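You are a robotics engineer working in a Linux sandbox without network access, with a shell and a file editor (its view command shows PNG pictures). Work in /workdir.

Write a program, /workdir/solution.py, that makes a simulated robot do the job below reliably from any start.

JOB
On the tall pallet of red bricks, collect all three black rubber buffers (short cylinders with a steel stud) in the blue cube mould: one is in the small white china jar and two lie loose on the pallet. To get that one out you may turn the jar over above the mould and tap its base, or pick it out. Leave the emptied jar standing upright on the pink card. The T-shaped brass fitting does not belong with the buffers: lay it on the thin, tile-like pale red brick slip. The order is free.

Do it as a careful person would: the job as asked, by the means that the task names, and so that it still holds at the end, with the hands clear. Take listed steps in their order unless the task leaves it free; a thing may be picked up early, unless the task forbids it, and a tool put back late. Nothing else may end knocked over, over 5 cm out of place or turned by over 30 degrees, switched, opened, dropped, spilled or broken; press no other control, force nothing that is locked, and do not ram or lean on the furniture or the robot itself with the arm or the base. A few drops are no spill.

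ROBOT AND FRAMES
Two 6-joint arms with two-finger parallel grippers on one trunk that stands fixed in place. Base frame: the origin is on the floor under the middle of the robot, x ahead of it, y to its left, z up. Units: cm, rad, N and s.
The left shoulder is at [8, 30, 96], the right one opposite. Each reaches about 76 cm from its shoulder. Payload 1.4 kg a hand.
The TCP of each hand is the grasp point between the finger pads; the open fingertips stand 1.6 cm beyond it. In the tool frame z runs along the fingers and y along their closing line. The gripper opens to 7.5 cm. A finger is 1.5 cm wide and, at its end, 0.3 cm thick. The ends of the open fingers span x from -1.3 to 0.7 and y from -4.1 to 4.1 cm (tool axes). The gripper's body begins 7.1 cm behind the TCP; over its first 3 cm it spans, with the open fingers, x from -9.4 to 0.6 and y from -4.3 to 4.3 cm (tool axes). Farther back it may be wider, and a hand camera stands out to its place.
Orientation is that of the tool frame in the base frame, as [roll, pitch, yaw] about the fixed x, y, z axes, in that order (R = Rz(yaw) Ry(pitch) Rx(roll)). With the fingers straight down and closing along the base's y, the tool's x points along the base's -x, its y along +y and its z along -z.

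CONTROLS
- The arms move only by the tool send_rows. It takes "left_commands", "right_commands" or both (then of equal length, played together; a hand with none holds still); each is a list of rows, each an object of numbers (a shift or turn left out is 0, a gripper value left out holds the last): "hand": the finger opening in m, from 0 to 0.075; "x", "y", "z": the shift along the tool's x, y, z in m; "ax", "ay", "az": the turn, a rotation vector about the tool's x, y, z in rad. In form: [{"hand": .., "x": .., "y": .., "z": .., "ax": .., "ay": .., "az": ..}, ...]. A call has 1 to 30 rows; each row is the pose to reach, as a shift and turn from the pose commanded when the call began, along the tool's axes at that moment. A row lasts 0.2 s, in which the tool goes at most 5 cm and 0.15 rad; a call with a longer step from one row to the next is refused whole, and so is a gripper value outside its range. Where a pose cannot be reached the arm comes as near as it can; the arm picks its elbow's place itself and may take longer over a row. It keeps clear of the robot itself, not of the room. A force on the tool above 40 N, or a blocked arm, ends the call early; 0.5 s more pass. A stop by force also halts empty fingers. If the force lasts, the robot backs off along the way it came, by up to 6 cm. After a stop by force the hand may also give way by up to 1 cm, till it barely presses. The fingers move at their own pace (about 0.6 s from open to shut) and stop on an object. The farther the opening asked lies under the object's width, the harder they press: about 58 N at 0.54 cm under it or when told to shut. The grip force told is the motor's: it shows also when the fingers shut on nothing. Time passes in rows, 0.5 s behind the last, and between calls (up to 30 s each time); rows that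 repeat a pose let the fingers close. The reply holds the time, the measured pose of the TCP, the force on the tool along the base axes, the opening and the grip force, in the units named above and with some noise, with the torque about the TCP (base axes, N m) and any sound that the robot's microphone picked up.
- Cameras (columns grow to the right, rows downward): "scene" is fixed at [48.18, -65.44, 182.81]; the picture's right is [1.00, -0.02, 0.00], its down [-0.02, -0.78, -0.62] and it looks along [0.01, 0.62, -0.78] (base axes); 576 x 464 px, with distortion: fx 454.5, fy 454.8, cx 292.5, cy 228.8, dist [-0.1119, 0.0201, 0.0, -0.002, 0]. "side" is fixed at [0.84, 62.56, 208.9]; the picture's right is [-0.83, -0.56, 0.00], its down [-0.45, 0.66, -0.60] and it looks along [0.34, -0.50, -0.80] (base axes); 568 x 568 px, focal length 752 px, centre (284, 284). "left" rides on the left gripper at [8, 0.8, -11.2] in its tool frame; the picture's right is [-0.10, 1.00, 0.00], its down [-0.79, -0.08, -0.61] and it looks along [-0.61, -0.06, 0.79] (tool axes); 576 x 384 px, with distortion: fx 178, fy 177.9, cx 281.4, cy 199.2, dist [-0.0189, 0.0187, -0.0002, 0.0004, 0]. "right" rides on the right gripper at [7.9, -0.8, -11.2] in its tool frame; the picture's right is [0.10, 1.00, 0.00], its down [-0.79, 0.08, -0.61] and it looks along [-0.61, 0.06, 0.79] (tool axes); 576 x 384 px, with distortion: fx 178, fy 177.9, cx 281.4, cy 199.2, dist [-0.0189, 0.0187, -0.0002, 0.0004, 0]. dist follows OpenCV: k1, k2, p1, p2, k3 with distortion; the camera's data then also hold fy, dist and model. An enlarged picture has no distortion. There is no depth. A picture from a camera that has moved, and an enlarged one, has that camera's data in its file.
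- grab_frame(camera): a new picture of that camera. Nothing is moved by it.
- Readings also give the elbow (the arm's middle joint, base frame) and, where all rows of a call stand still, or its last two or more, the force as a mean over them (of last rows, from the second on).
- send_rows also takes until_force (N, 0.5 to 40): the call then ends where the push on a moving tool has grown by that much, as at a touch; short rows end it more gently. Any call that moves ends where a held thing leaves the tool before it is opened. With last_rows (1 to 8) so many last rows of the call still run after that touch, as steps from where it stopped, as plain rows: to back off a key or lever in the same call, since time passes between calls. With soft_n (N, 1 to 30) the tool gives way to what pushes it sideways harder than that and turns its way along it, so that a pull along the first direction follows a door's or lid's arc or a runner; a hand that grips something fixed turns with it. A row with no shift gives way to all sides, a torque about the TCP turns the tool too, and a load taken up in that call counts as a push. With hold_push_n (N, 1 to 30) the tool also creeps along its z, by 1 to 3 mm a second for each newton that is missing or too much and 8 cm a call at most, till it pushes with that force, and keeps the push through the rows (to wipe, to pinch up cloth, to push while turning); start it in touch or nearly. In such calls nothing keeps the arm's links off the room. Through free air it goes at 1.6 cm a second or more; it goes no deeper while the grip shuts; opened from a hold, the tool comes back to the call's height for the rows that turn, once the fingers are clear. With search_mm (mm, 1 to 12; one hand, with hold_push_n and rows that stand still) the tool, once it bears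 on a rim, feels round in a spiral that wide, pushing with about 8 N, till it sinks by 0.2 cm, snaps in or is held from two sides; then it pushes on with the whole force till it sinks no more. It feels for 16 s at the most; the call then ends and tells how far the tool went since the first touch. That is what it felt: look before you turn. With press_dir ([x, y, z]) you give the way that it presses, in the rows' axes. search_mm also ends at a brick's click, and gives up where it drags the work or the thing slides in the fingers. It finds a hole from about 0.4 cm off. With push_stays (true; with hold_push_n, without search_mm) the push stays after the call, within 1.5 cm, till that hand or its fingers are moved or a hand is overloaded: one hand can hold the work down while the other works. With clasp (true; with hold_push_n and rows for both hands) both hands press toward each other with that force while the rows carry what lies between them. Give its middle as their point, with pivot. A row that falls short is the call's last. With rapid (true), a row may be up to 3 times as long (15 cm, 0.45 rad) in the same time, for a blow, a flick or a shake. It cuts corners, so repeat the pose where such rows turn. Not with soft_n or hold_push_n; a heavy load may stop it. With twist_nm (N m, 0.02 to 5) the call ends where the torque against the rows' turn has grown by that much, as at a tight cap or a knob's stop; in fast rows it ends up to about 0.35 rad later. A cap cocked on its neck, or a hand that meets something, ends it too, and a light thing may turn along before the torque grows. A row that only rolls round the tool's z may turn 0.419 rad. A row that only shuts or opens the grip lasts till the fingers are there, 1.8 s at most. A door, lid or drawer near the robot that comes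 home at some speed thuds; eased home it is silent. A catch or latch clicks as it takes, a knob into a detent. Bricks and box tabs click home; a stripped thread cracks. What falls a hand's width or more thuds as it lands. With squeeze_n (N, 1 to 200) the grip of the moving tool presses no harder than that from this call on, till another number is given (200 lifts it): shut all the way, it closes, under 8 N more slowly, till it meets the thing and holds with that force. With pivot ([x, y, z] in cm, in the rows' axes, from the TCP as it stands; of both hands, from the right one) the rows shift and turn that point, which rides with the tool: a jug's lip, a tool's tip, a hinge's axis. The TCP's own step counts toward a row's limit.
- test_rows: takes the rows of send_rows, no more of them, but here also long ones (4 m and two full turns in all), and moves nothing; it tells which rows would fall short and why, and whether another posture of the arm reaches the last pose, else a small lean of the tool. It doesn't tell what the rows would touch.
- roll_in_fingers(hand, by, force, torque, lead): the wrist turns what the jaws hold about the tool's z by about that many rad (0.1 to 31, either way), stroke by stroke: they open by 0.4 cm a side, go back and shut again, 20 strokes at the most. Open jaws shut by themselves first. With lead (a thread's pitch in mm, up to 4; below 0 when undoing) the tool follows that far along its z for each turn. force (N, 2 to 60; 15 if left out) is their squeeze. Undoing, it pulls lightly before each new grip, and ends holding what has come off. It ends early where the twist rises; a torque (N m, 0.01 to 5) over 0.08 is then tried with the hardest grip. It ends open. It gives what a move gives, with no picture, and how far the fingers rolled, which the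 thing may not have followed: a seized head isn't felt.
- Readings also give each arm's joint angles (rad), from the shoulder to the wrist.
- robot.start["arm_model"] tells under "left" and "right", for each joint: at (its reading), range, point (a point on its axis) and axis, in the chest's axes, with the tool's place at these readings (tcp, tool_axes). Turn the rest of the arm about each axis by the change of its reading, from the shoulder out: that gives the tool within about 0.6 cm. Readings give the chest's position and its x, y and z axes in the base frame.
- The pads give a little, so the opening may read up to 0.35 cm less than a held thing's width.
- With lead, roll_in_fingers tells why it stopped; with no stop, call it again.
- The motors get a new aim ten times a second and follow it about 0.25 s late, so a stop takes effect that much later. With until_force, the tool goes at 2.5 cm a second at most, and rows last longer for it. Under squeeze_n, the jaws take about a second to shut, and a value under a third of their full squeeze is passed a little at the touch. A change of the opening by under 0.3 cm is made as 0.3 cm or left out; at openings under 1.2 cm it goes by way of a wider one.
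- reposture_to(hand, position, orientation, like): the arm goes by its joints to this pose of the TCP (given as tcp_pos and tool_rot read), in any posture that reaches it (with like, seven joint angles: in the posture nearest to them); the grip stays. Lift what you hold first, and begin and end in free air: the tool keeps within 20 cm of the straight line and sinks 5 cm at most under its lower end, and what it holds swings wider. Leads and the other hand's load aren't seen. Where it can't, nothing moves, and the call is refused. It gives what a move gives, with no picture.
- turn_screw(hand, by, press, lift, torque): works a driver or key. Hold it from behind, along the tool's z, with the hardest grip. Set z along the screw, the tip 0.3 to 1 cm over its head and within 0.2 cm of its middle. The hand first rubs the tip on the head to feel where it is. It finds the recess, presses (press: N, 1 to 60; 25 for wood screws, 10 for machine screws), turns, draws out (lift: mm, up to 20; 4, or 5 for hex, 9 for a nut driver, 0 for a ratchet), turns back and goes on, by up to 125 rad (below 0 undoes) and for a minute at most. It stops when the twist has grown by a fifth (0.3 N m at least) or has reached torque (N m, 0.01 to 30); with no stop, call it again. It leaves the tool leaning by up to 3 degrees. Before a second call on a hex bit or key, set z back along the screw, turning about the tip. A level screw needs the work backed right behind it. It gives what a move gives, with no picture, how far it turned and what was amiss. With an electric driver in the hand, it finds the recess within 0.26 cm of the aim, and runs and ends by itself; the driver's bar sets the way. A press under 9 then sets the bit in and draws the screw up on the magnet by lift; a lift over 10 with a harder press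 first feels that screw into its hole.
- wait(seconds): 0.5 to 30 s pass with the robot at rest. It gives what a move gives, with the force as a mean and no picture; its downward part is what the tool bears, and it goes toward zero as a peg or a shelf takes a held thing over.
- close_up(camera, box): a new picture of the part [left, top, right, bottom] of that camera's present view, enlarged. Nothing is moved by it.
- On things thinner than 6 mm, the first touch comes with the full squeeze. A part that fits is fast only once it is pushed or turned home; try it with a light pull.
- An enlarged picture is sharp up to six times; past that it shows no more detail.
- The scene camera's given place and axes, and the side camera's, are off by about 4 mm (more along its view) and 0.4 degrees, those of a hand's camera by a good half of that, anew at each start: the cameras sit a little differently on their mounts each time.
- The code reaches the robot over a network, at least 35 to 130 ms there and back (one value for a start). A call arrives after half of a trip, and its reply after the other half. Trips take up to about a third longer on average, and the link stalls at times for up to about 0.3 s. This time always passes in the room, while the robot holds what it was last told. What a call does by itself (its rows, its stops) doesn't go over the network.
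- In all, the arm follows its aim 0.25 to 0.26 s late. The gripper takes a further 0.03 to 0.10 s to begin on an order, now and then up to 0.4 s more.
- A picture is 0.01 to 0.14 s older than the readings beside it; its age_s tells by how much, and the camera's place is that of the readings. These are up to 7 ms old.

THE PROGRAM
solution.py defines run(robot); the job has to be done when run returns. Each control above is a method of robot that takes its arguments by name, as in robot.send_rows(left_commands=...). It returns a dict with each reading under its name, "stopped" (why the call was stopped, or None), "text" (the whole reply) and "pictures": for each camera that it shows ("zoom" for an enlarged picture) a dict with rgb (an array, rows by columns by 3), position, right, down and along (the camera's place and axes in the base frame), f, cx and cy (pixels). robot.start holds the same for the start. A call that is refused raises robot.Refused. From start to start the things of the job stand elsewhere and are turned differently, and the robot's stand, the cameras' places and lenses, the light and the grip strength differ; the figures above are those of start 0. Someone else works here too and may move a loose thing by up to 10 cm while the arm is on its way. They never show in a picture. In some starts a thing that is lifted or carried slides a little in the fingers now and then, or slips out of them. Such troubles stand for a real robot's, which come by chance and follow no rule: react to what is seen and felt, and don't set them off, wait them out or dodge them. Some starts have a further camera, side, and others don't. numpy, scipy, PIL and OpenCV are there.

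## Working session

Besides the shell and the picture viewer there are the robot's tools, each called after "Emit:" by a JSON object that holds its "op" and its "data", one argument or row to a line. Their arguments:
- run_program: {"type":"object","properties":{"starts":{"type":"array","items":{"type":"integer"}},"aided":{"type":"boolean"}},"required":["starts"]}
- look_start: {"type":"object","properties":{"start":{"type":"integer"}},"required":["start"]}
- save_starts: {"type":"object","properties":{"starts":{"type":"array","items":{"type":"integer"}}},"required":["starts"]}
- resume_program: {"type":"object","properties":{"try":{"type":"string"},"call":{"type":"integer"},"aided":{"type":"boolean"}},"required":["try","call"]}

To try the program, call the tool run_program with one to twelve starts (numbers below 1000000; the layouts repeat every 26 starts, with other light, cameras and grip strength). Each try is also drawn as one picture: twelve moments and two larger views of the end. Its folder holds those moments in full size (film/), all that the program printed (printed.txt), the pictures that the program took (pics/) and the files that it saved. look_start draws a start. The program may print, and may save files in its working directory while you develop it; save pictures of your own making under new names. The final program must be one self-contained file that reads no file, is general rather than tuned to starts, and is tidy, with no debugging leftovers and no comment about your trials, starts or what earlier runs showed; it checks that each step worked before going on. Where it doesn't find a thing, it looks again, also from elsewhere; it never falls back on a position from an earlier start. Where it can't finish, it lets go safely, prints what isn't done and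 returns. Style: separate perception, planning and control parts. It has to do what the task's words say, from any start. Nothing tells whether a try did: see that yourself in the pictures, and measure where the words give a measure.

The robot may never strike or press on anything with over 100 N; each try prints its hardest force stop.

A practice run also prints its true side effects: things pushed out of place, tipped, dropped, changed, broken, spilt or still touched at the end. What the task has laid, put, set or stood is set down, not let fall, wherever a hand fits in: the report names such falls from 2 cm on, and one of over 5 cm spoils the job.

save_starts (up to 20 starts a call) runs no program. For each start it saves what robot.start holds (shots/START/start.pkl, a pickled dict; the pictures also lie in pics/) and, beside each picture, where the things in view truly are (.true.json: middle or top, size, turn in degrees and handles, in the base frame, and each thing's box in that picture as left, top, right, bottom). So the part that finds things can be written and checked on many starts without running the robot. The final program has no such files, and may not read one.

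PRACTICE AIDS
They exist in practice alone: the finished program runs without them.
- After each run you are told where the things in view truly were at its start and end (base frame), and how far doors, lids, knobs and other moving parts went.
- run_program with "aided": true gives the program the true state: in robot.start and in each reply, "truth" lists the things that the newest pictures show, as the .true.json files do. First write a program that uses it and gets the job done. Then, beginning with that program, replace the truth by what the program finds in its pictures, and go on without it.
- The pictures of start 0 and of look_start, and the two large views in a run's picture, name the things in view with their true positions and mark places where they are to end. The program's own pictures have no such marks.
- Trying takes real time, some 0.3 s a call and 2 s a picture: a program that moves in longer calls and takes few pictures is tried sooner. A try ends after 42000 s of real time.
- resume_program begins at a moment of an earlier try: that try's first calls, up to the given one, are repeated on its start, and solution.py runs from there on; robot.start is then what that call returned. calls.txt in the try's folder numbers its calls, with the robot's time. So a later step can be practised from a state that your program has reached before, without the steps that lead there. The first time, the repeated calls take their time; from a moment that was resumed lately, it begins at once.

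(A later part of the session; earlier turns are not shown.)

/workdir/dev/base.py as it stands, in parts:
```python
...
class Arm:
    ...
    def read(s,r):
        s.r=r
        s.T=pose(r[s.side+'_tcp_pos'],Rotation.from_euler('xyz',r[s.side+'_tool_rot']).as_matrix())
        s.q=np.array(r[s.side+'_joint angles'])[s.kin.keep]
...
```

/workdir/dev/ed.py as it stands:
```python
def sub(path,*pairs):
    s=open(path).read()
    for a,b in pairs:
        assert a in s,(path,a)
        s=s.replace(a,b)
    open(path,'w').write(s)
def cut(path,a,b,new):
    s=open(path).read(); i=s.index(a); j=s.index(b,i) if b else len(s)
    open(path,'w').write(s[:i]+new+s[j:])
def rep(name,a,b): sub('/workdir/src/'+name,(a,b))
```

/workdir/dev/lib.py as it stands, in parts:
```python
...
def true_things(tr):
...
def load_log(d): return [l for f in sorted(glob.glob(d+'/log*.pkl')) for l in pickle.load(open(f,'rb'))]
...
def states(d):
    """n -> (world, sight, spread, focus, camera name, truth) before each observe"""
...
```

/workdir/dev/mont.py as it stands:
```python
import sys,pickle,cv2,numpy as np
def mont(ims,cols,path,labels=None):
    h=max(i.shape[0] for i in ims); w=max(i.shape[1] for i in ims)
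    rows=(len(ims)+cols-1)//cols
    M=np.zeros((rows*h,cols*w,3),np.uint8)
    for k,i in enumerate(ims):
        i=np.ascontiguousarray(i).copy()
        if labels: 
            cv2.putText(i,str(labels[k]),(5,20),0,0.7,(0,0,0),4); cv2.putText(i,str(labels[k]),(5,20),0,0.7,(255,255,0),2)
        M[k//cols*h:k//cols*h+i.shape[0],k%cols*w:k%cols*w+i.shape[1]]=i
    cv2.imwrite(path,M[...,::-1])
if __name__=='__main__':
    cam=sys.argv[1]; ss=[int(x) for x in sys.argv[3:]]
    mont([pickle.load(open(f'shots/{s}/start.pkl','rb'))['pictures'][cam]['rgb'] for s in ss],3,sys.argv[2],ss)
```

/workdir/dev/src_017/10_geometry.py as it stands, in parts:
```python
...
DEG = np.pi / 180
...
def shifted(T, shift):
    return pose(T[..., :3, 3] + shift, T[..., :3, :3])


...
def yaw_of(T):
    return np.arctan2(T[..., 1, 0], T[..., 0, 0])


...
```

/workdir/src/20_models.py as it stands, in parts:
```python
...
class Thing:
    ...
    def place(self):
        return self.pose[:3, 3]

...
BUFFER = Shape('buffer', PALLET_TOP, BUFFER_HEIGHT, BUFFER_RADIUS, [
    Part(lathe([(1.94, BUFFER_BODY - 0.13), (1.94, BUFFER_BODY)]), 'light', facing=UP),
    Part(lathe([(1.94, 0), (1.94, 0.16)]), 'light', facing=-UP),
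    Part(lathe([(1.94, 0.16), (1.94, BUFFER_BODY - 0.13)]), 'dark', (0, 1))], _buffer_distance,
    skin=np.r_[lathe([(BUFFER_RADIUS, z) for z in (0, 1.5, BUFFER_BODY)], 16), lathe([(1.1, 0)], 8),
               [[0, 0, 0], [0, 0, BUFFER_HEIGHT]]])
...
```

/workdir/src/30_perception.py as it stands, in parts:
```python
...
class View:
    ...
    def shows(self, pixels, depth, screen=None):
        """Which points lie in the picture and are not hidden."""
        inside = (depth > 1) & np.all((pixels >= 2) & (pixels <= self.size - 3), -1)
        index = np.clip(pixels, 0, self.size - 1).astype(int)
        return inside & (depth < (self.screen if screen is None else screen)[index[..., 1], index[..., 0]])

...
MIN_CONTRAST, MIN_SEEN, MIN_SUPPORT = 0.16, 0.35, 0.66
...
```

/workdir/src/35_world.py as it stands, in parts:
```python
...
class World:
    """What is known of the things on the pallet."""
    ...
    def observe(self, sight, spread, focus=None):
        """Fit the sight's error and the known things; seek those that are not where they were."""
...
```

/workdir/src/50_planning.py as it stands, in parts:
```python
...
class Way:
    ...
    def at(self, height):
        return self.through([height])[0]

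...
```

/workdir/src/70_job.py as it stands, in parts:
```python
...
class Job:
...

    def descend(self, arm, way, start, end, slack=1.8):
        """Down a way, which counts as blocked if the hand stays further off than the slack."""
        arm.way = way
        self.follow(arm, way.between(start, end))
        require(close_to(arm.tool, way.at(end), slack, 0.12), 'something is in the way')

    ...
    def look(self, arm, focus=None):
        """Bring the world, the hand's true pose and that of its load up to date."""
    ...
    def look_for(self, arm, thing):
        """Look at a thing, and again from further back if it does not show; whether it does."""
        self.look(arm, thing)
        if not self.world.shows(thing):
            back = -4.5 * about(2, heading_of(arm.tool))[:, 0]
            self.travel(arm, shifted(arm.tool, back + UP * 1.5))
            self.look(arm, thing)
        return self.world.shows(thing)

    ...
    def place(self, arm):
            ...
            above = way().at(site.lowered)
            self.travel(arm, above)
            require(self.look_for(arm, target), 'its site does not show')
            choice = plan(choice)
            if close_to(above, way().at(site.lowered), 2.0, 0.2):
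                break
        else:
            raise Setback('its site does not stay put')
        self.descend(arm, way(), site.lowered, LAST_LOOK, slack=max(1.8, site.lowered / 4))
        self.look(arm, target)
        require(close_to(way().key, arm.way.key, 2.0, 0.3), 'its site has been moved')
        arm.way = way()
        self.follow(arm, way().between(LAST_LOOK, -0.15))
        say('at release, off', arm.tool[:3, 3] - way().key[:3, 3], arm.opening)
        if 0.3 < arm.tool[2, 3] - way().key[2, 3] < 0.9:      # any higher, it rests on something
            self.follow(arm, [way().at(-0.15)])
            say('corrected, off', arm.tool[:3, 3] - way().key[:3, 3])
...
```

```bash
cd /workdir && grep -n "choose tee" -A90 runs/017_start111/trace.txt | grep -v "miss \[" | cut -c1-230 | sed -n '14,62p'
```

```text
191-   send 121 t=320.2 rows 17 l aim-read [ 0.07 -0.28  0.43 -0.51 -0.76  0.03] F [8.6, -3.5, 4.5] w 3.27 57.3   
193-held [ 0.01 -0.33 -0.02 -4.29 -0.91  4.17] 3.27
194-#36 look l tcp [ 65.6  -0.4 114. ] err [ 2.8 -0.9 -1.3  3.8  6.7 -0.3] *sli:1.0/0.51 thi:0.6/0.42 [ 73.18  -1.18 105.7 ]
195-release cost 1.5 [ 4.12 -0.05 13.6  15.57 -6.79  0.    0.7   0.15]
196-   send 124 t=324.7 rows 9 l aim-read [ 0.35  0.07  0.34 -0.45 -0.85  0.39] F [-10.1, 4.1, -6.2] w 3.27 57.2   
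198-held [-0.12 -0.04 -0.1  -0.6   3.01  1.49] 3.27
199-#37 look l tcp [ 66.8   2.7 111. ] err [ 1.8 -0.1 -1.9  3.   3.5 -1.4] *sli:0.7/0.96 thi:0.3/0.80 [ 74.07  -3.01 105.7 ]
200-   send 127 t=326.2 rows 8 l aim-read [ 2.18 -1.72 -1.69 -0.48 -0.7   0.38] F [-2.0, 1.7, -0.2] w 3.27 56.9 NOT ARRIVED  left hand out of reach, approached as far as the arm can: row 4 (row 4: the arm is stretched; short by 0.
202-SETBACK place the arm was stopped on its way
203-   send 129 t=330.7 rows 12 l aim-read [-0.53  0.34  1.57 -0.56 -1.   -0.11] F [4.8, -2.6, 1.1] w 3.27 57.2   
205-   send 130 t=332.1 rows 4 l aim-read [-0.02  0.09  0.25 -0.   -0.16 -0.75] F [-1.7, 1.8, -1.8] w 3.27 57.4   
207-   send 131 t=333.2 rows 3 l aim-read [-0.34  0.07  1.16 -0.69 -1.03  0.07] F [-1.7, 0.6, -2.2] w 3.27 57.5   
209-   send 132 t=334.6 rows 3 l aim-read [ 0.04  0.28  0.33 -0.02 -0.35  0.8 ] F [-3.4, 1.1, -2.1] w 3.27 57.2   
211-release cost 3.3 [  3.87   0.63  45.22  28.38 -18.32   0.01   0.35   0.72]
212-   send 133 t=340.6 rows 9 l aim-read [-0.08 -0.23 -0.11 -0.48 -0.21  0.63] F [1.2, -0.5, 0.2] w 3.27 57.2   
214-   send 134 t=341.6 rows 2 l aim-read [-0.55  0.11  2.21 -1.63 -1.97  0.56] F [9.4, -6.9, 0.9] w 3.27 57.2   
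216-   send 135 t=342.6 rows 2 l aim-read [ 0.12 -0.   -0.73  0.94  1.02 -0.37] F [9.9, -6.2, 3.4] w 3.27 56.9   
218-   send 136 t=343.8 rows 3 l aim-read [ 0.57 -0.13 -2.99  1.86  2.67 -0.26] F [2.4, -1.9, 1.5] w 3.27 57.3   
220-held [ 0.17 -0.19  0.12  6.14  1.06 -2.03] 3.27
221-#38 look l tcp [ 68.1  -1.1 114.9] err [ 2.1 -0.  -2.   3.   5.2 -0.8] *sli:0.5/0.98 [ 73.83  -2.98 105.7 ]
222-release cost 2.9 [  3.58   0.45  44.43  25.75 -21.97   0.     0.36   0.73]
223-   send 139 t=347.1 rows 5 l aim-read [ 0.55  0.05 -2.39  1.23  2.07 -0.13] F [-1.0, 0.2, -0.2] w 3.27 56.7   
225-held [-0.01 -0.02 -0.01 -1.43  1.23 -0.74] 3.27
226-#39 look l tcp [ 68.7  -1.6 111.8] err [ 2.  -0.1 -2.1  3.1  5.1 -0.9] *sli:0.4/0.97 [ 73.99  -2.79 105.7 ]
227-   send 142 t=348.6 rows 4 l aim-read [ 0.59  0.22 -2.98  1.61  2.44  0.13] F [-5.9, 2.1, -0.6] w 3.27 57.1   
229-at release, off [-0.06 -0.14  0.39] 3.27
230-   send 143 t=349.4 rows 1 l aim-read [ 0.4   0.48 -3.39  2.36  3.11  0.52] F [6.2, -4.8, 3.7] w 3.27 57.0   
232-corrected, off [ 0.26 -0.09  0.17]
233-   send 144 t=350.5 rows 2 l aim-read [ 0.4   0.5  -3.26  2.47  3.05  0.53] F [2.2, -1.5, 2.9] w 5.78 0.0   
234-   send 145 t=353.1 rows 10 l aim-read [ 0.13  0.05 -1.21  1.39  1.57  0.06] F [8.6, -5.5, 4.2] w 5.78 0.1   
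236-#40 look l tcp [ 67.6  -0.4 116.6] err [ 2.  -0.1 -2.1  2.9  5.4 -1.2] sli:0.5/0.87 *tee:1.0/0.98 [ 70.9   -2.05 107.5 ]
237-   send 148 t=358.1 rows 21 l aim-read [0.36 0.04 0.03 1.53 3.11 0.05] F [1.2, 0.4, 4.4] w 5.78 0.2   
239-   send 149 t=359.1 rows 2 l aim-read [ 0.56  0.05  0.39  2.02  2.71 -0.13] F [-2.4, 2.2, -6.0] w 5.78 0.1   
241-#41 overview None None mou:0.8/0.70 sli:1.0/0.98 car:0.7/1.00 thi:1.0/0.82 jar:1.0/0.63 buf:0.5/0.87 buf:0.9/0.83 tee:1.0/0.76 
242-   send 151 t=361.9 rows 7 l aim-read [ 0.61  0.03 -0.63  2.34  2.62 -0.47] F [-1.2, 1.8, -4.3] w 7.49 0.0   
244-#42 look l tcp [ 39.   20.1 117.8] err [ 0.8  0.6 -0.6  2.3  3.8 -1.4] mou:1.0/0.90 sli:0.7/0.78 car:0.7/1.00 thi:0.5/0.55 jar:1.0/0.66 tee:0.8/0.51 
245-#43 survey l tcp [ 39.   20.1 117.8] err [ 0.8  0.6 -0.6  2.3  3.8 -1.4] mou:1.0/0.90 sli:0.7/0.78 car:0.7/1.00 thi:0.5/0.55 jar:1.0/0.66 tee:0.8/0.51 
246-   send 153 t=364.9 rows 6 l aim-read [0.57 0.27 0.22 1.6  2.21 0.55] F [2.3, -2.2, 3.9] w 7.49 0.0   
248-   send 154 t=367.1 rows 8 r aim-read [ 0.02  0.26 -0.11 -0.29  0.28  0.58] F [-3.5, -2.2, -5.9] w 7.49 0.1   
250-#44 look r tcp [ 39.6 -17.9 116.2] err [-0.5 -2.2 -1.3  0.2  5.1  1.2] mou:0.9/0.83 sli:0.8/0.86 car:0.4/0.85 thi:0.6/0.69 jar:0.9/0.91 tee:1.0/0.45 
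251-#45 survey r tcp [ 39.6 -17.9 116.2] err [-0.5 -2.2 -1.3  0.2  5.1  1.2] mou:0.9/0.83 sli:0.8/0.86 car:0.4/0.85 thi:0.6/0.69 jar:0.9/0.91 tee:1.0/0.45 
252-lacking []
253-   send 156 t=370.1 rows 7 r aim-read [-0.14 -0.15 -0.04  0.16  0.04 -0.78] F [2.5, -0.2, 5.3] w 7.49 0.1   
```

```bash
cd /workdir && cat > /tmp/e2.py <<'EOF'
exec(open('/workdir/dev/ed.py').read())
rep('70_job.py','''    def descend(self, arm, way, start, end, slack=1.8):
        """Down a way, which counts as blocked if the hand stays further off than the slack."""
''','''    def descend(self, arm, way, start, end):
        """Down a way, which counts as blocked if the hand stays further off than friction explains."""
''')
rep('70_job.py',"way.at(end), slack, 0.12)","way.at(end), 2.8, 0.12)")
rep('70_job.py',", slack=max(1.8, site.lowered / 4))",")")
rep('70_job.py','''        """Look at a thing, and again from further back if it does not show; whether it does."""
        self.look(arm, thing)
        if not self.world.shows(thing):
''','''        """Look at a thing, and again from further back if it does not show well; whether it shows."""
        self.look(arm, thing)
        if not self.world.shows(thing) or thing.support < MIN_SUPPORT:
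''')
EOF
python /tmp/e2.py && ./mk.sh; cat dev/sab.py; cat dev/sm.py
```

```text
# ---- development only: let things fall on purpose ----
_SAB = ['buffer']
_undone = Job.undone
Job.undone = lambda self: [t for t in _undone(self) if t.kind is BUFFER and not self.world.vessel_of(t)]
MAX_STEPS = 12
_pick = Job.pick
def pick(self, arm, thing, grip, choice):
    loose = self.world.vessel_of(thing) is None
    _pick(self, arm, thing, grip, choice)
    name = thing.shape.name
    if arm.load and loose and name in _SAB:
        _SAB.remove(name)
        T = arm.tool; mid = (T @ arm.load.held)[:3, 3] + UP * thing.shape.height / 2
        if name == 'jar':
            arm.follow([shifted(T, -UP * 1.5)])
        else:
            axis = about(2, heading_of(T))[:, 0]
            def rolled(a): return pose(mid) @ pose([0, 0, 0], turn(axis * a)) @ pose(-mid) @ T
            arm.follow([rolled(-a * DEG) for a in (20, 40, 62)], BRISK)
            if name == 'buffer': arm.follow([shifted(arm.tool, -UP * 3.5)])
        arm.set_fingers(grip.opening); arm.follow([shifted(arm.tool, UP * 4)]); arm.follow([shifted(T, UP * 2)], BRISK); arm.set_fingers(0.0)
        self.follow(arm, [arm.tool])
Job.pick = pick
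# short summary of runs: sm.py 009
import sys,glob,re
for d in sorted(glob.glob('/workdir/runs/%s_start*'%sys.argv[1])):
    T=open(d+'/trace.txt').read().split('\n') if glob.glob(d+'/trace.txt') else []
    t=[float(x) for x in re.findall(r' t=([\d.]+)','\n'.join(T))]
    print('==',d.split('/')[-1],'t',t[-1:] ,open(d+'/printed.txt').read().strip().replace('\n',' | ')[:600])
    out=[]
    for l in T:
        if l.startswith('choose'): w=l.split(); out.append('%s/%s%s c%s'%(w[1][:3],l.split('] ')[1][0],l.split('] ')[1].split()[1],l.split('cost ')[1].split()[0]))
        elif l.startswith('release cost'): out.append('r'+l.split()[2])
        elif l.startswith(('SETBACK','LOST')): out.append('<<'+l+'>>')
        elif l.startswith('lacking'): out.append('STOCK'+l[8:])
        elif 'NOT ARRIVED' in l: out.append('<<'+l.split('NOT ARRIVED')[1].strip()[:90]+'>>')
    print('  ',' '.join(out))
```

Emit:
{"op": "run_program", "data": {
  "starts": [100,107,22,20,111,102],
  "aided": true
}}

```text
start 100: the program ran to its end; ended at 308 s after 122 calls; force stops 0; side effects: none; picture: runs/020_start100/film.png
truly, at the start (base frame, cm): rubber buffer middle [51.5, -4.5, 97.7], turned 86.0 degrees; empty cube mould middle [52.1, 10.5, 99.9], turned 86.0 degrees; rubber buffer middle [49.9, 35.7, 96.9], turned -167.0 degrees; rubber buffer middle [59.1, 34.5, 96.9], turned -91.0 degrees; sugar bowl middle [51.5, -4.5, 97.7], turned 86.0 degrees; index card middle [48.5, -18.4, 94.6], turned -88.0 degrees; brass tee middle [56.4, 22.0, 95.5], turned 129.0 degrees; brick slip middle [72.0, 2.4, 106.6], turned 148.0 degrees; facing brick middle [68.5, -34.7, 100.1], turned 176.0 degrees; facing brick middle [69.3, -28.2, 100.1], turned 175.0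 degrees; facing brick middle [68.2, -41.3, 100.1], turned 175.0 degrees; facing brick middle [69.5, -21.5, 100.0], turned 176.0 degrees; facing brick middle [67.6, -47.9, 100.1], turned 176.0 degrees; facing brick middle [69.9, -15.0, 100.1], turned 175.0 degrees
truly, at the end (base frame, cm): rubber buffer middle [54.5, 7.9, 97.7], turned 118.0 degrees; empty cube mould middle [52.1, 10.5, 99.9], turned 86.0 degrees; rubber buffer middle [54.5, 12.8, 97.7], turned -175.0 degrees; rubber buffer middle [50.1, 10.2, 97.7], turned -91.0 degrees; sugar bowl middle [48.6, -18.4, 98.0], turned 61.0 degrees; index card middle [48.5, -18.4, 94.6], turned -88.0 degrees; brass tee middle [56.4, 22.0, 95.5], turned 129.0 degrees; brick slip middle [72.0, 2.4, 106.6], turned 148.0 degrees; facing brick middle [68.5, -34.7, 100.1], turned 176.0 degrees; facing brick middle [68.2, -41.3, 100.1], turned 175.0 degrees; facing brick middle [69.3, -28.2, 100.1], turned 175.0 degrees; facing brick middle [67.6, -47.9, 100.1], turned 176.0 degrees; facing brick middle [69.5, -21.5, 100.0], turned 176.0 degrees; facing brick middle [70.3, -14.5, 108.5], turned 177.0 degrees; facing brick middle [67.3, -54.5, 100.1], turned 176.0 degrees
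transfer: no hand gets at the tee
transfer: no hand gets at the tee
transfer: no hand gets at the tee
transfer: no hand gets at the tee
transfer: no hand gets at the tee
Not done: tee not in its place

start 107: the program ran to its end; ended at 350 s after 129 calls; force stops 0; side effects: none; picture: runs/020_start107/film.png
truly, at the start (base frame, cm): rubber buffer middle [51.0, -16.0, 97.7], turned 89.0 degrees; empty cube mould middle [50.8, -1.0, 99.9], turned 89.0 degrees; rubber buffer middle [50.6, 21.0, 96.9], turned 89.0 degrees; rubber buffer middle [58.7, 18.4, 96.9], turned 89.0 degrees; sugar bowl middle [51.0, -16.0, 97.7], turned 89.0 degrees; index card middle [50.8, -29.0, 94.6], turned 89.0 degrees; brass tee middle [50.8, 12.0, 95.5], turned 89.0 degrees; brick slip middle [71.2, -7.8, 106.6], turned 151.0 degrees; facing brick middle [70.0, -31.9, 100.0], turned 179.0 degrees; facing brick middle [70.1, -25.4, 100.1], turned 179.0 degrees; facing brick middle [70.2, -38.5, 100.1], turned 179.0 degrees; facing brick middle [70.4, -18.7, 100.1], turned 179.0 degrees; facing brick middle [69.7, -45.1, 100.1], turned 179.0 degrees; facing brick middle [70.4, -24.8, 108.5], turned -179.0 degrees
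truly, at the end (base frame, cm): rubber buffer middle [53.5, 0.9, 97.7], turned 78.0 degrees; empty cube mould middle [50.8, -1.0, 99.9], turned 89.0 degrees; rubber buffer middle [52.5, -3.7, 97.7], turned 47.0 degrees; rubber buffer middle [48.3, 0.6, 97.3], turned 45.0 degrees; sugar bowl middle [50.5, -29.0, 98.0], turned 65.0 degrees; index card middle [50.8, -29.0, 94.6], turned 89.0 degrees; brass tee middle [65.9, -5.0, 108.5], turned 79.0 degrees; brick slip middle [71.2, -7.8, 106.6], turned 151.0 degrees; facing brick middle [70.4, -24.8, 108.5], turned -179.0 degrees; facing brick middle [70.0, -31.9, 100.0], turned 179.0 degrees; facing brick middle [70.2, -38.5, 100.1], turned 179.0 degrees; facing brick middle [70.1, -25.4, 100.1], turned 179.0 degrees; facing brick middle [69.7, -45.1, 100.1], turned 179.0 degrees; facing brick middle [70.4, -18.7, 100.1], turned 179.0 degrees
Done.

start 22: the program ran to its end; ended at 341 s after 140 calls; force stops 0; side effects: none; picture: runs/020_start22/film.png
truly, at the start (base frame, cm): rubber buffer middle [51.5, -4.5, 97.7], turned 86.0 degrees; empty cube mould middle [52.1, 10.5, 99.9], turned 86.0 degrees; rubber buffer middle [49.9, 35.7, 96.9], turned -167.0 degrees; rubber buffer middle [59.1, 34.5, 96.9], turned -91.0 degrees; sugar bowl middle [51.5, -4.5, 97.7], turned 86.0 degrees; index card middle [48.5, -18.4, 94.6], turned -88.0 degrees; brass tee middle [56.4, 22.0, 95.5], turned 129.0 degrees; brick slip middle [72.0, 2.4, 106.6], turned 148.0 degrees; facing brick middle [68.5, -34.7, 100.1], turned 176.0 degrees; facing brick middle [69.3, -28.2, 100.1], turned 175.0 degrees; facing brick middle [68.2, -41.3, 100.1], turned 175.0 degrees; facing brick middle [69.5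, -21.5, 100.0], turned 176.0 degrees; facing brick middle [67.6, -47.9, 100.1], turned 176.0 degrees; facing brick middle [69.9, -15.0, 100.1], turned 175.0 degrees
truly, at the end (base frame, cm): rubber buffer middle [54.7, 7.5, 97.7], turned 120.0 degrees; empty cube mould middle [52.1, 10.5, 99.9], turned 86.0 degrees; sugar bowl middle [48.6, -18.3, 98.0], turned 59.0 degrees; index card middle [48.5, -18.4, 94.6], turned -88.0 degrees; brass tee middle [70.4, 2.3, 108.5], turned -167.0 degrees; brick slip middle [72.0, 2.4, 106.6], turned 148.0 degrees; facing brick middle [68.5, -34.7, 100.1], turned 176.0 degrees; facing brick middle [68.2, -41.3, 100.1], turned 175.0 degrees; facing brick middle [69.3, -28.2, 100.1], turned 175.0 degrees; facing brick middle [67.6, -47.9, 100.1], turned 176.0 degrees; facing brick middle [69.5, -21.5, 100.0], turned 176.0 degrees; facing brick middle [70.3, -14.5, 108.5], turned 177.0 degrees; facing brick middle [67.3, -54.5, 100.1], turned 176.0 degrees
Done.

start 20: the program ran to its end; ended at 398 s after 139 calls; force stops 0; side effects: none; picture: runs/020_start20/film.png
truly, at the start (base frame, cm): rubber buffer middle [42.4, -10.1, 97.7], turned 91.0 degrees; empty cube mould middle [41.6, 4.9, 99.9], turned 91.0 degrees; rubber buffer middle [38.3, 25.2, 96.9], turned -131.0 degrees; rubber buffer middle [47.1, 22.8, 96.9], turned 180.0 degrees; sugar bowl middle [42.4, -10.1, 97.7], turned 91.0 degrees; index card middle [41.2, -26.4, 94.6], turned 80.0 degrees; brass tee middle [42.9, 14.8, 95.5], turned 41.0 degrees; brick slip middle [62.2, -1.2, 106.6], turned 153.0 degrees; facing brick middle [61.5, 14.4, 100.0], turned -179.0 degrees; facing brick middle [61.3, 7.7, 100.0], turned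 -179.0 degrees; facing brick middle [62.6, -45.1, 100.1], turned -179.0 degrees; facing brick middle [62.2, -38.4, 100.1], turned -179.0 degrees; facing brick middle [62.7, -51.6, 100.1], turned -179.0 degrees; facing brick middle [62.4, -31.9, 100.1], turned -179.0 degrees; facing brick middle [62.9, -58.3, 100.1], turned -179.0 degrees; facing brick middle [61.8, 1.2, 100.1], turned -179.0 degrees
truly, at the end (base frame, cm): rubber buffer middle [43.7, 7.1, 97.7], turned 141.0 degrees; empty cube mould middle [41.6, 4.9, 99.9], turned 91.0 degrees; rubber buffer middle [43.1, 2.7, 97.7], turned -132.0 degrees; rubber buffer middle [39.5, 5.3, 97.7], turned 177.0 degrees; sugar bowl middle [41.2, -26.2, 98.0], turned 66.0 degrees; index card middle [41.2, -26.4, 94.6], turned 80.0 degrees; brass tee middle [60.0, -0.6, 108.5], turned 61.0 degrees; brick slip middle [62.2, -1.2, 106.6], turned 153.0 degrees; facing brick middle [62.4, -31.9, 100.1], turned -179.0 degrees; facing brick middle [62.2, -38.4, 100.1], turned -179.0 degrees; facing brick middle [62.1, -18.2, 108.5], turned -177.0 degrees; facing brick middle [62.0, -25.2, 100.0], turned -179.0 degrees; facing brick middle [62.6, -45.1, 100.1], turned -179.0 degrees; facing brick middle [61.8, -18.7, 100.1], turned -179.0 degrees; facing brick middle [62.7, -51.6, 100.1], turned -179.0 degrees; facing brick middle [61.5, 14.4, 100.0], turned -179.0 degrees
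pick: it has been moved
transfer: the buffer is not in its place
Done.

start 111: the program ran to its end; ended at 332 s after 133 calls; force stops 0; side effects: none; picture: runs/020_start111/film.png
truly, at the start (base frame, cm): rubber buffer middle [52.8, -9.5, 97.7], turned 90.0 degrees; empty cube mould middle [52.4, 5.5, 99.9], turned 90.0 degrees; rubber buffer middle [52.0, 27.5, 96.9], turned 90.0 degrees; rubber buffer middle [60.1, 25.0, 96.9], turned 90.0 degrees; sugar bowl middle [52.8, -9.5, 97.7], turned 90.0 degrees; index card middle [52.7, -22.5, 94.6], turned 90.0 degrees; brass tee middle [52.3, 18.5, 95.5], turned 90.0 degrees; brick slip middle [72.8, -1.1, 106.6], turned 151.0 degrees; facing brick middle [71.9, -25.2, 100.0], turned 180.0 degrees; facing brick middle [72.2, -31.8, 100.1], turned 179.0 degrees; facing brick middle [71.8, -38.4, 100.1], turned 180.0 degrees; facing brick middle [71.9, -18.6, 100.1], turned 179.0 degrees
truly, at the end (base frame, cm): rubber buffer middle [54.7, 8.1, 97.7], turned 81.0 degrees; empty cube mould middle [52.4, 5.5, 99.9], turned 90.0 degrees; rubber buffer middle [55.0, 3.1, 97.7], turned 81.0 degrees; rubber buffer middle [50.2, 5.2, 97.7], turned 94.0 degrees; sugar bowl middle [52.6, -22.6, 98.0], turned 58.0 degrees; index card middle [52.7, -22.5, 94.6], turned 90.0 degrees; brass tee middle [68.2, 1.2, 108.5], turned 74.0 degrees; brick slip middle [72.8, -1.1, 106.6], turned 151.0 degrees; facing brick middle [72.2, -31.8, 100.1], turned 179.0 degrees; facing brick middle [71.8, -38.4, 100.1], turned 180.0 degrees; facing brick middle [72.2, -18.1, 108.5], turned -179.0 degrees; facing brick middle [71.9, -25.2, 100.0], turned 180.0 degrees
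Done.

start 102: the program ran to its end; ended at 328 s after 134 calls; force stops 0; side effects: none; picture: runs/020_start102/film.png
truly, at the start (base frame, cm): rubber buffer middle [66.3, -9.6, 97.7], turned 130.0 degrees; empty cube mould middle [56.2, 1.5, 99.9], turned 130.0 degrees; rubber buffer middle [41.6, 18.0, 96.9], turned 130.0 degrees; rubber buffer middle [49.4, 21.3, 96.9], turned 130.0 degrees; sugar bowl middle [66.3, -9.6, 97.7], turned 130.0 degrees; index card middle [74.7, -19.5, 94.6], turned 130.0 degrees; brass tee middle [47.7, 11.3, 95.5], turned 130.0 degrees; brick slip middle [76.1, 9.8, 106.6], turned -168.0 degrees; facing brick middle [65.7, 21.4, 100.0], turned -140.0 degrees; facing brick middle [69.7, 16.1, 100.0], turned -140.0 degrees
truly, at the end (base frame, cm): rubber buffer middle [59.6, 1.2, 97.7], turned 141.0 degrees; empty cube mould middle [56.2, 1.5, 99.9], turned 130.0 degrees; rubber buffer middle [55.6, -1.9, 98.1], turned 111.0 degrees; rubber buffer middle [55.8, 4.6, 98.0], turned 74.0 degrees; sugar bowl middle [74.4, -19.4, 98.0], turned 113.0 degrees; index card middle [74.7, -19.5, 94.6], turned 130.0 degrees; brass tee middle [70.9, 8.0, 108.5], turned 112.0 degrees; brick slip middle [76.1, 9.8, 106.6], turned -168.0 degrees; facing brick middle [65.7, 21.4, 100.0], turned -140.0 degrees
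Done.
```

```bash
cd /workdir && python dev/sm.py 020; grep -h "camera offset" runs/020_*/trace.txt; grep "^#\|choose" runs/020_start100/trace.txt | cut -c1-220 | sed -n '1,6p;34,52p'; cat dev/q1.py dev/q3.py; ls runs/020_start100/*.jpg | head -8
```

```text
== 020_start100 t [307.9] transfer: no hand gets at the tee | transfer: no hand gets at the tee | transfer: no hand gets at the tee | transfer: no hand gets at the tee | transfer: no hand gets at the tee | Not done: tee not in its place
   STOCK[] buf/l1 c6.4 r1.9 r1.9 jar/r1 c1.2 r0.0 r0.0 buf/l0 c5.1 r6.7 r4.5 r3.7 buf/l0 c1.7 r2.0 r1.2 tee/l5 c2000.5 <<SETBACK transfer no hand gets at the tee>> tee/l5 c2000.5 <<SETBACK transfer no hand gets at the tee>> tee/l5 c2000.5 <<SETBACK transfer no hand gets at the tee>> tee/l5 c2000.5 <<SETBACK transfer no hand gets at the tee>> tee/l5 c2000.5 <<SETBACK transfer no hand gets at the tee>> STOCK[]
== 020_start102 t [327.8] Done.
   STOCK[] buf/r1 c15.0 r4.6 r4.7 jar/r0 c2.5 r0.1 r0.3 buf/l0 c7.0 r6.7 r6.6 buf/l0 c5.6 r5.8 r5.6 tee/l1 c4.7 r4.4 r3.6 STOCK[]
== 020_start107 t [350.2] Done.
   STOCK[] buf/r0 c4.7 r3.3 r3.1 jar/r1 c1.0 r0.0 r0.1 buf/l0 c4.7 r4.0 r4.0 buf/l0 c5.5 r5.4 r5.4 tee/l1 c3.8 r3.4 r3.1 STOCK[]
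== 020_start111 t [332.1] Done.
   STOCK[] buf/r1 c7.0 r3.9 r3.6 jar/r1 c1.1 r0.0 r0.0 buf/l0 c3.3 r3.0 r2.8 buf/l0 c2.6 r2.2 r2.0 tee/l1 c3.0 r2.7 r2.1 STOCK[]
== 020_start20 t [397.8] pick: it has been moved | transfer: the buffer is not in its place | Done.
   STOCK[] buf/r0 c4.0 r3.0 r3.0 jar/r1 c0.7 r0.0 r0.0 buf/l0 c3.7 <<SETBACK pick it has been moved>> <<SETBACK transfer the buffer is not in its place>> buf/l0 c3.4 r3.0 r2.9 buf/l0 c2.5 r2.4 r1.6 tee/l10 c5.9 r0.4 r0.2 STOCK[]
== 020_start22 t [341.3] Done.
   STOCK[] buf/l1 c6.5 r2.2 r2.1 jar/r1 c1.1 r0.0 r0.0 buf/l0 c4.9 r4.2 r4.1 buf/l1 c3.5 r1.8 r0.7 tee/l5 c3.3 r2.5 r1.9 STOCK[]
camera offset left [-0.48  0.23  0.28]
camera offset right [-0.03  0.23 -0.41]
camera offset left [ 0.    0.14 -0.34]
camera offset right [0.08 0.22 0.02]
camera offset left [ 0.16  0.23 -0.13]
camera offset right [-0.23  0.29  0.4 ]
camera offset left [0.12 0.36 0.01]
camera offset right [ 0.56  0.18 -0.34]
camera offset left [ 0.25 -0.04 -0.6 ]
camera offset right [-0.08 -0.06 -0.39]
camera offset left [-0.31  0.08  0.5 ]
camera offset right [ 0.21  0.06 -0.34]
#1 overview None None mou:1.0/0.63 sli:1.0/0.94 thi:1.0/0.73 tee:1.0/0.94 buf:1.0/0.97 buf:1.0/0.94 
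#2 look l tcp [ 41.1  21.8 114.8] err [-0.1  0.4 -0.9  1.2  4.7 -1.1] mou:0.9/0.94 sli:0.7/0.87 thi:0.4/0.64 tee:1.0/0.96 buf:1.0/0.91 buf:1.0/0.94 
#3 survey l tcp [ 41.1  21.8 114.8] err [-0.1  0.4 -0.9  1.2  4.7 -1.1] mou:0.9/0.94 sli:0.7/0.87 thi:0.4/0.64 tee:1.0/0.96 buf:1.0/0.91 buf:1.0/0.94 car:1.0/0.93 
#4 look r tcp [ 39.  -15.  115.9] err [ 0.1 -0.3  0.1 -0.8  0.5 -0. ] mou:0.9/0.87 sli:0.8/0.85 thi:0.5/0.64 buf:0.1/0.60 buf:1.0/0.71 car:1.0/1.00 
#5 survey r tcp [ 39.  -15.  115.9] err [ 0.1 -0.3  0.1 -0.8  0.5 -0. ] mou:0.9/0.87 sli:0.8/0.85 thi:0.5/0.64 buf:0.1/0.60 buf:1.0/0.71 car:1.0/1.00 jar:1.0/0.89 
choose buffer [51.72 -4.39 95.3 ] left 1 cost 6.4 [ 1.84 35.03  1.31]
#30 look l tcp [ 50.2  11.4 102.9] err [-0.4  0.7 -1.1  1.2  5.  -1.4] *mou:0.8/1.00 tee:0.7/0.98 car:0.4/1.00 jar:0.3/0.60 [52.09 10.59 94.5 ]
#31 look l tcp [ 51.1  11.2 111.4] err [ 0.3  0.5 -1.5  1.2  6.1 -1.7] mou:0.7/0.92 sli:0.4/0.45 tee:1.0/0.97 car:0.3/1.00 buf:0.6/0.75 jar:0.5/0.91 buf:0.5/0.87 [50.95 10.59 95.3 ]
choose tee [56.67 22.67 94.5 ] left 5 cost 2000.5 [17.16 44.2   1.18]
choose tee [56.67 22.67 94.5 ] left 5 cost 2000.5 [17.16 44.2   1.18]
choose tee [56.67 22.67 94.5 ] left 5 cost 2000.5 [17.16 44.2   1.18]
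choose tee [56.67 22.67 94.5 ] left 5 cost 2000.5 [17.16 44.2   1.18]
choose tee [56.67 22.67 94.5 ] left 5 cost 2000.5 [17.16 44.2   1.18]
#32 overview None None mou:0.7/0.86 sli:0.8/0.20 tee:1.0/0.98 car:0.4/0.96 buf:0.1/1.00 jar:1.0/0.58 buf:0.2/1.00 thi:1.0/0.79 
#33 look l tcp [ 40.8  21.3 116.4] err [-0.2  0.1 -0.8  2.1  4.6 -0.9] mou:1.0/0.94 sli:0.9/0.13 tee:1.0/0.96 car:0.7/0.97 buf:0.1/1.00 jar:1.0/0.76 thi:0.5/0.73 
#34 survey l tcp [ 40.8  21.3 116.4] err [-0.2  0.1 -0.8  2.1  4.6 -0.9] mou:1.0/0.94 tee:1.0/0.96 car:0.7/0.97 buf:0.1/1.00 jar:1.0/0.76 thi:0.5/0.73 sli:0.7/0.87 
#35 look r tcp [ 38.6 -14.9 115.9] err [ 0.3 -0.6 -0.3 -0.3  0.1  0.6] mou:0.9/0.82 car:0.8/0.89 jar:1.0/0.95 thi:0.6/0.66 sli:0.7/0.83 
#36 survey r tcp [ 38.6 -14.9 115.9] err [ 0.3 -0.6 -0.3 -0.3  0.1  0.6] mou:0.9/0.82 car:0.8/0.89 jar:1.0/0.95 thi:0.6/0.66 sli:0.7/0.83 
exec(open('/workdir/dev/lib.py').read())
S=states(sys.argv[1]); W,s,sp,f=S[int(sys.argv[2])](); st=load_log('/workdir/runs/'+sys.argv[1])[0][2]
print([(t.shape.name,t.place.round(1)) for t in W.things], W.stack.place, yaw_of(W.stack.pose)/DEG)
t=[x for x in W.things if x.shape is SHAPES[sys.argv[3]]][0]; print('yaw',yaw_of(t.pose)/DEG)
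for side in ('left','right'):
    P=Planner(Kinematics(st['arm_model'][side],np.array(st['chest position'])),lambda T:T,W)
    for i,g in enumerate(GRIPS[t.shape]):
        c,gc=search(lambda c:P.grasp_costs(t,g,c),*P.GRASP_BOX.T)
        c2,tot=P.plan_transfer(t,g)
        print(side,i,'grasp only %.1f'%gc,(c/DEG).round(1),'total %.1f g %.1f'%(tot,P.grasp_costs(t,g,c2[None,:3])[0]),(c2[:3]/DEG).round(1),c2[3:5].round(1),(c2[5:8]/DEG).round())
exec(open('/workdir/dev/lib.py').read())
for n in map(int,sys.argv[1:]):
    st=start_of(n); W=World(); W.things=true_things(start_truth(n)); out=[]
    if not W.one(MOULD): print(n,'no mould'); continue
    for cam in ('scene','side'):
        if cam in st['pictures']:
            pic=st['pictures'][cam]; v=View(pic,white_balance(pic['rgb'])); s=Sight([v],v.camera)
            W.map_stack(s); out.append('%s %.0f'%(apply(inverse(W.stack.pose),W.one(MOULD).place[None])[0][:2].round(1),yaw_of(W.stack.pose)/DEG))
    y=[(t['yaw']+90)%180-90 for t in start_truth(n) if t['name']=='facing brick']
    print(n,out,'true yaw',np.median(y) if y else None)
runs/020_start100/t001_overview.jpg
runs/020_start100/t002_look.jpg
runs/020_start100/t003_survey.jpg
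runs/020_start100/t004_look.jpg
runs/020_start100/t005_survey.jpg
runs/020_start100/t006_look.jpg
runs/020_start100/t007_look.jpg
runs/020_start100/t008_look.jpg
```

```bash
cd /workdir && cat > dev/drift.py <<'EOF'
# per run: how far each believed thing lies from the nearest true one, before each look
exec(open('/workdir/dev/lib.py').read())
for d in sorted(sum([glob.glob('/workdir/runs/'+a+'*') for a in sys.argv[2:]],[])):
    L=load_log(d); truth={}; bad=[]
    for n,k,r in L:
        if isinstance(r,dict) and r.get('truth'):
            tr=r['truth']; tr=tr if isinstance(tr,list) else sum([v if isinstance(v,list) else v['things'] for v in tr.values()],[])
            for t in true_things(tr):
                if t.shape is not BUFFER: truth[t.shape.name]=t
        if n=='state':
            for name,T,sp,f in r['things']:
                if name in truth and name in ('slip','card','mould','thick brick'):
                    e=np.linalg.norm((T[:3,3]-truth[name].place)[:2]); sym=truth[name].shape.symmetry
                    a=abs((yaw_of(T)-yaw_of(truth[name].pose)+sym/2)%sym-sym/2)/DEG
                    if e>float(sys.argv[1]) or a>12: bad.append('%d:%s %.1f/%.0f'%(r['n'],name[:3],e,a))
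    print(d.split('/')[-1],' '.join(bad)[:400])
EOF
python dev/drift.py 3 020 017 011; grep "^#" runs/020_start100/trace.txt | grep -o "^#[0-9]* \|sli:[0-9./]*" | tr '\n' ' '
```

```text
011_start10 
011_start11 
011_start13 
011_start14 
011_start15 
011_start17 
011_start19 
011_start22 
011_start23 
011_start25 2:car 27.2/7 4:car 27.2/7 6:car 27.2/7 7:car 27.2/7 8:car 27.2/7 9:car 27.2/7 10:car 27.2/7 11:car 27.2/7 12:car 27.2/7 13:car 27.2/7 14:car 27.2/7 15:car 27.2/7 16:car 27.2/7 17:car 27.2/7 18:car 27.2/7 19:car 27.2/7 20:car 27.2/7 21:car 27.2/7 22:car 27.2/7 23:car 27.2/7 24:car 27.2/7 25:car 27.2/7 26:car 27.2/7 27:car 27.2/7 28:car 27.2/7 29:car 27.2/7 30:car 27.2/7 31:car 27.2/7 33:car 27.2/7
011_start5 
011_start8 
017_start100 
017_start102 
017_start103 
017_start104 
017_start105 
017_start107 2:car 19.6/0
017_start108 
017_start111 15:car 7.7/1 15:thi 3.5/0 16:thi 3.5/0 17:thi 3.5/0 18:thi 3.5/0 19:thi 3.5/0 20:thi 3.5/0
020_start100 18:sli 23.6/40 19:sli 23.6/40 20:sli 23.6/40 21:sli 23.6/40 22:sli 23.6/40 23:sli 23.6/40 24:sli 23.6/40 25:sli 23.5/40 26:sli 23.5/40 27:sli 23.5/40 28:sli 23.5/40 29:sli 23.5/40 30:sli 23.5/40 31:sli 23.5/40 32:sli 23.5/40 33:sli 23.5/40
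020_start102 
020_start107 
020_start111 14:thi 4.3/1 19:thi 3.1/1
020_start20 
020_start22 4:car 33.8/7
#1  sli:1.0/0.94 #2  sli:0.7/0.87 #3  sli:0.7/0.87 #4  sli:0.8/0.85 #5  sli:0.8/0.85 #6  sli:0.7/0.95 #7  sli:0.2/1.00 #8  sli:0.2/1.00 #9  sli:0.5/0.91 #10  #11  sli:0.8/0.93 #12  sli:0.7/0.53 #13  sli:0.3/0.77 #14  sli:0.1/0.50 #15  sli:0.1/1.00 #16  sli:0.1/1.00 #17  sli:0.6/0.67 #18  sli:0.3/0.27 #19  sli:0.4/0.32 #20  sli:0.3/0.19 #21  sli:0.9/0.30 #22  sli:0.9/0.35 #23  sli:0.8/0.17 #24  sli:0.2/0.77 #25  sli:0.6/0.14 #26  sli:0.4/0.47 #27  sli:0.3/0.44 #28  sli:0.2/0.19 #29  sli:0.0/0.28 #30  #31  sli:0.4/0.45 #32  sli:0.8/0.20 #33  sli:0.9/0.13 #34  sli:0.7/0.87 #35  sli:0.7/0.83 #36  sli:0.7/0.83 
```

```bash
cd /workdir && python dev/ts.py runs/020_start100 12 17 2>&1 | tail -1 || true; cat dev/ts.py | head -8; grep "^#1[1-8]" runs/020_start100/trace.txt | cut -c1-200; cat > /tmp/a.py <<'EOF'
exec(open('/workdir/dev/lib.py').read())
S=states('020_start100'); W,s,sp,f=S[17]()
for v in s.views: v.camera=shifted(v.camera,s.mount[:3,:3]@[-0.03,0.23,-0.41])
_seek=World.seek
def seek(self,sight,t):
    print('seek',t.shape.name,t.place,t.seen,t.support); r=_seek(self,sight,t); print(' ->',r,t.place); return r
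World.seek=seek
W.observe(s,sp,f); print([(t.shape.name,t.place.round(1),round(t.seen,2),round(t.support,2)) for t in W.things])
EOF
python /tmp/a.py
```

```text
IndexError: list index out of range
# stack trace overlays: ts.py run n n n
import cv2,numpy as np,sys,glob
ims=[cv2.imread(glob.glob('/workdir/runs/%s/t%03d_*.jpg'%(sys.argv[1],int(i)))[0]) for i in sys.argv[2:]]
for im,i in zip(ims,sys.argv[2:]): cv2.putText(im,i,(5,20),0,0.7,(0,0,255),2)
w=max(i.shape[1] for i in ims); ims=[np.pad(i,((0,0),(0,w-i.shape[1]),(0,0))) for i in ims]
cols=1 if w>700 and len(ims)<4 else 2
if len(ims)%cols: ims.append(0*ims[0])
cv2.imwrite('/workdir/v/a.png',np.vstack([np.hstack(ims[i:i+cols]) for i in range(0,len(ims),cols)]))
#11 look l tcp [ 49.6  11.5 112.9] err [ 0.2  0.2 -1.6  2.3  5.1 -0.9] mou:0.6/0.92 sli:0.8/0.93 thi:0.6/0.32 tee:0.7/0.96 buf:0.2/0.94 car:0.4/1.00 jar:0.8/0.86 *buf:0.3/0.88 [54.61  8.   95.3 ]
#12 look r tcp [ 48.9  -2.2 108.8] err [ 0.4 -0.5 -0.3 -0.1  1.4  0.2] mou:0.9/0.89 sli:0.7/0.53 buf:1.0/0.67 *jar:1.0/0.97 [51.53 -4.66 94.5 ]
#13 look r tcp [ 48.4  -2.  103.1] err [ 0.2 -0.2 -0.3 -0.5  1.   0.7] mou:0.8/0.92 sli:0.3/0.77 buf:1.0/0.74 *jar:0.9/0.98 [51.57 -4.7  94.5 ]
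#14 look r tcp [ 49.1  -1.9 100.4] err [ 0.2 -0.2 -0.3 -0.7  0.8  0.9] mou:0.7/0.97 sli:0.1/0.50 buf:1.0/0.77 *jar:0.9/0.97 [51.59 -4.7  94.5 ]
#15 look r tcp [ 48.  -14.8 103.1] err [ 0.4 -0.1 -0.4 -0.6  1.1  0.8] mou:1.0/0.83 sli:0.1/1.00 buf:1.0/0.74 *car:0.8/1.00 [ 48.69 -18.44  94.5 ]
#16 look r tcp [ 47.8 -14.9 102.1] err [ 0.3 -0.2 -0.4 -0.9  0.6  0.7] mou:1.0/1.00 sli:0.1/1.00 buf:1.0/0.79 *car:0.8/1.00 [ 48.71 -18.5   94.5 ]
#17 look r tcp [ 49.  -14.9 108.1] err [ 0.5 -0.3 -0.4 -0.2  1.4  0.6] mou:1.0/0.87 sli:0.6/0.67 buf:1.0/0.68 car:0.6/0.85 *jar:1.0/0.95 [ 48.87 -18.6   94.7 ]
#18 look l tcp [ 48.9  36.8 108.3] err [ 0.1  0.9 -1.3 -0.   5.  -2.6] sli:0.3/0.27 tee:1.0/0.92 buf:1.0/0.96 *buf:1.0/0.98 [49.7  36.34 94.5 ]
seek slip [ 72.1    2.18 105.7 ] 0.5025510204081632 0.4720812182741115
 -> True [ 95.31  -1.74 105.7 ]
seek buffer [49.54 36.44 94.5 ] 1.0 0.6703296703296703
 -> False [49.54 36.44 94.5 ]
[('mould', array([52.1, 10.5, 94.5]), np.float64(1.0), np.float64(0.87)), ('slip', array([ 95.2,  -1.8, 105.7]), np.float64(0.63), np.float64(0.69)), ('tee', array([56.7, 22.7, 94.5]), np.float64(0.0), np.float64(0.0)), ('buffer', array([59.2, 35.2, 94.5]), np.float64(0.0), np.float64(0.0)), ('buffer', array([49.5, 36.5, 94.5]), np.float64(1.0), np.float64(0.67)), ('card', array([ 48.7, -18.5,  94.5]), np.float64(0.59), np.float64(0.85)), ('buffer', array([54.8,  8. , 95.3]), np.float64(0.0), np.float64(0.0)), ('jar', array([ 48.9, -18.6,  94.7]), np.float64(1.0), np.float64(0.95))]
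```

```bash
cd /workdir && python dev/ts.py 020_start100 12 17
```

```text
(no output)
```

View /workdir/v/a.png

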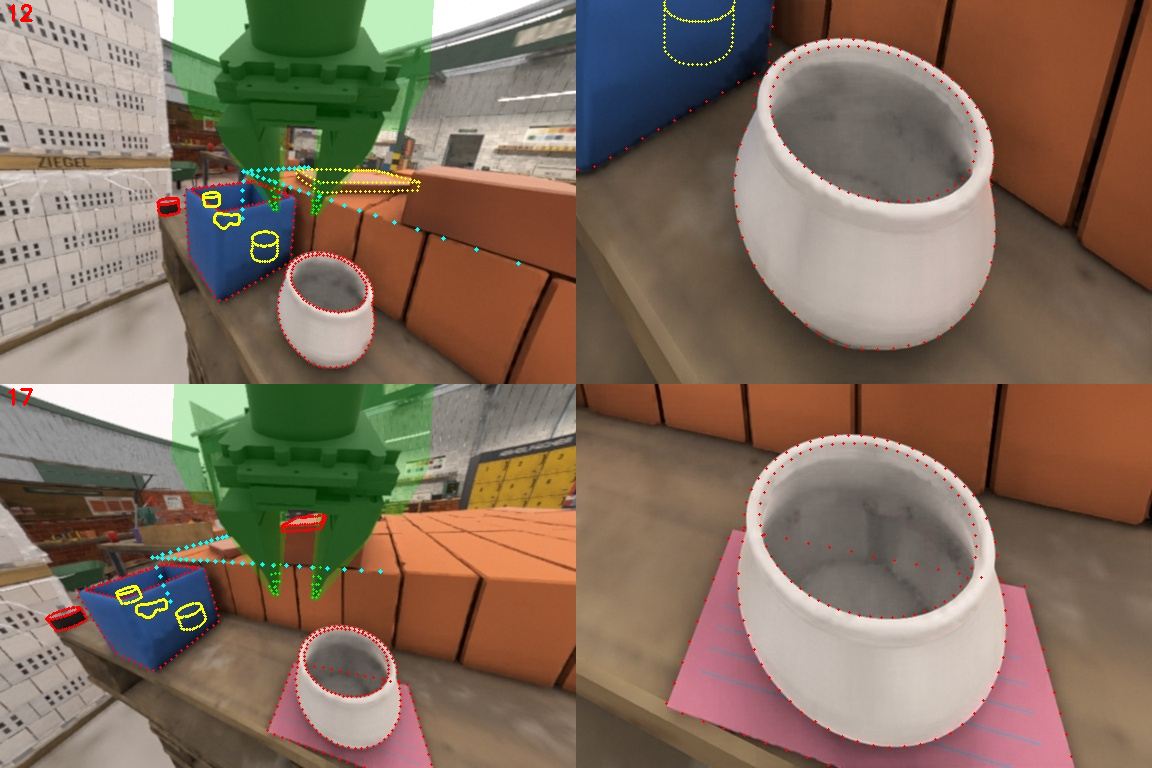

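```bash
cd /workdir && grep "^#[1-5] " runs/020_start22/trace.txt | cut -c1-200; python dev/ts.py 020_start22 1 3 4 5
```

```text
#1 overview None None tee:1.0/0.87 buf:1.0/0.98 buf:1.0/0.95 
#2 look l tcp [ 40.3  17.8 115.5] err [ 0.1  0.1 -0.3 -0.6  3.8 -1.1] tee:1.0/0.97 buf:1.0/0.92 buf:0.9/0.91 
#3 survey l tcp [ 40.3  17.8 115.5] err [ 0.1  0.1 -0.3 -0.6  3.8 -1.1] tee:1.0/0.97 buf:1.0/0.92 buf:0.9/0.91 mou:1.0/0.60 car:0.6/0.91 
#4 look r tcp [ 39.4 -16.7 116.1] err [-0.2 -1.4  0.4 -1.1  1.1  0. ] buf:1.0/0.77 mou:0.9/0.86 car:1.0/0.00 
#5 survey r tcp [ 39.4 -16.7 116.1] err [-0.2 -1.4  0.4 -1.1  1.1  0. ] buf:1.0/0.77 mou:0.9/0.86 jar:1.0/0.91 car:1.0/0.80 
```

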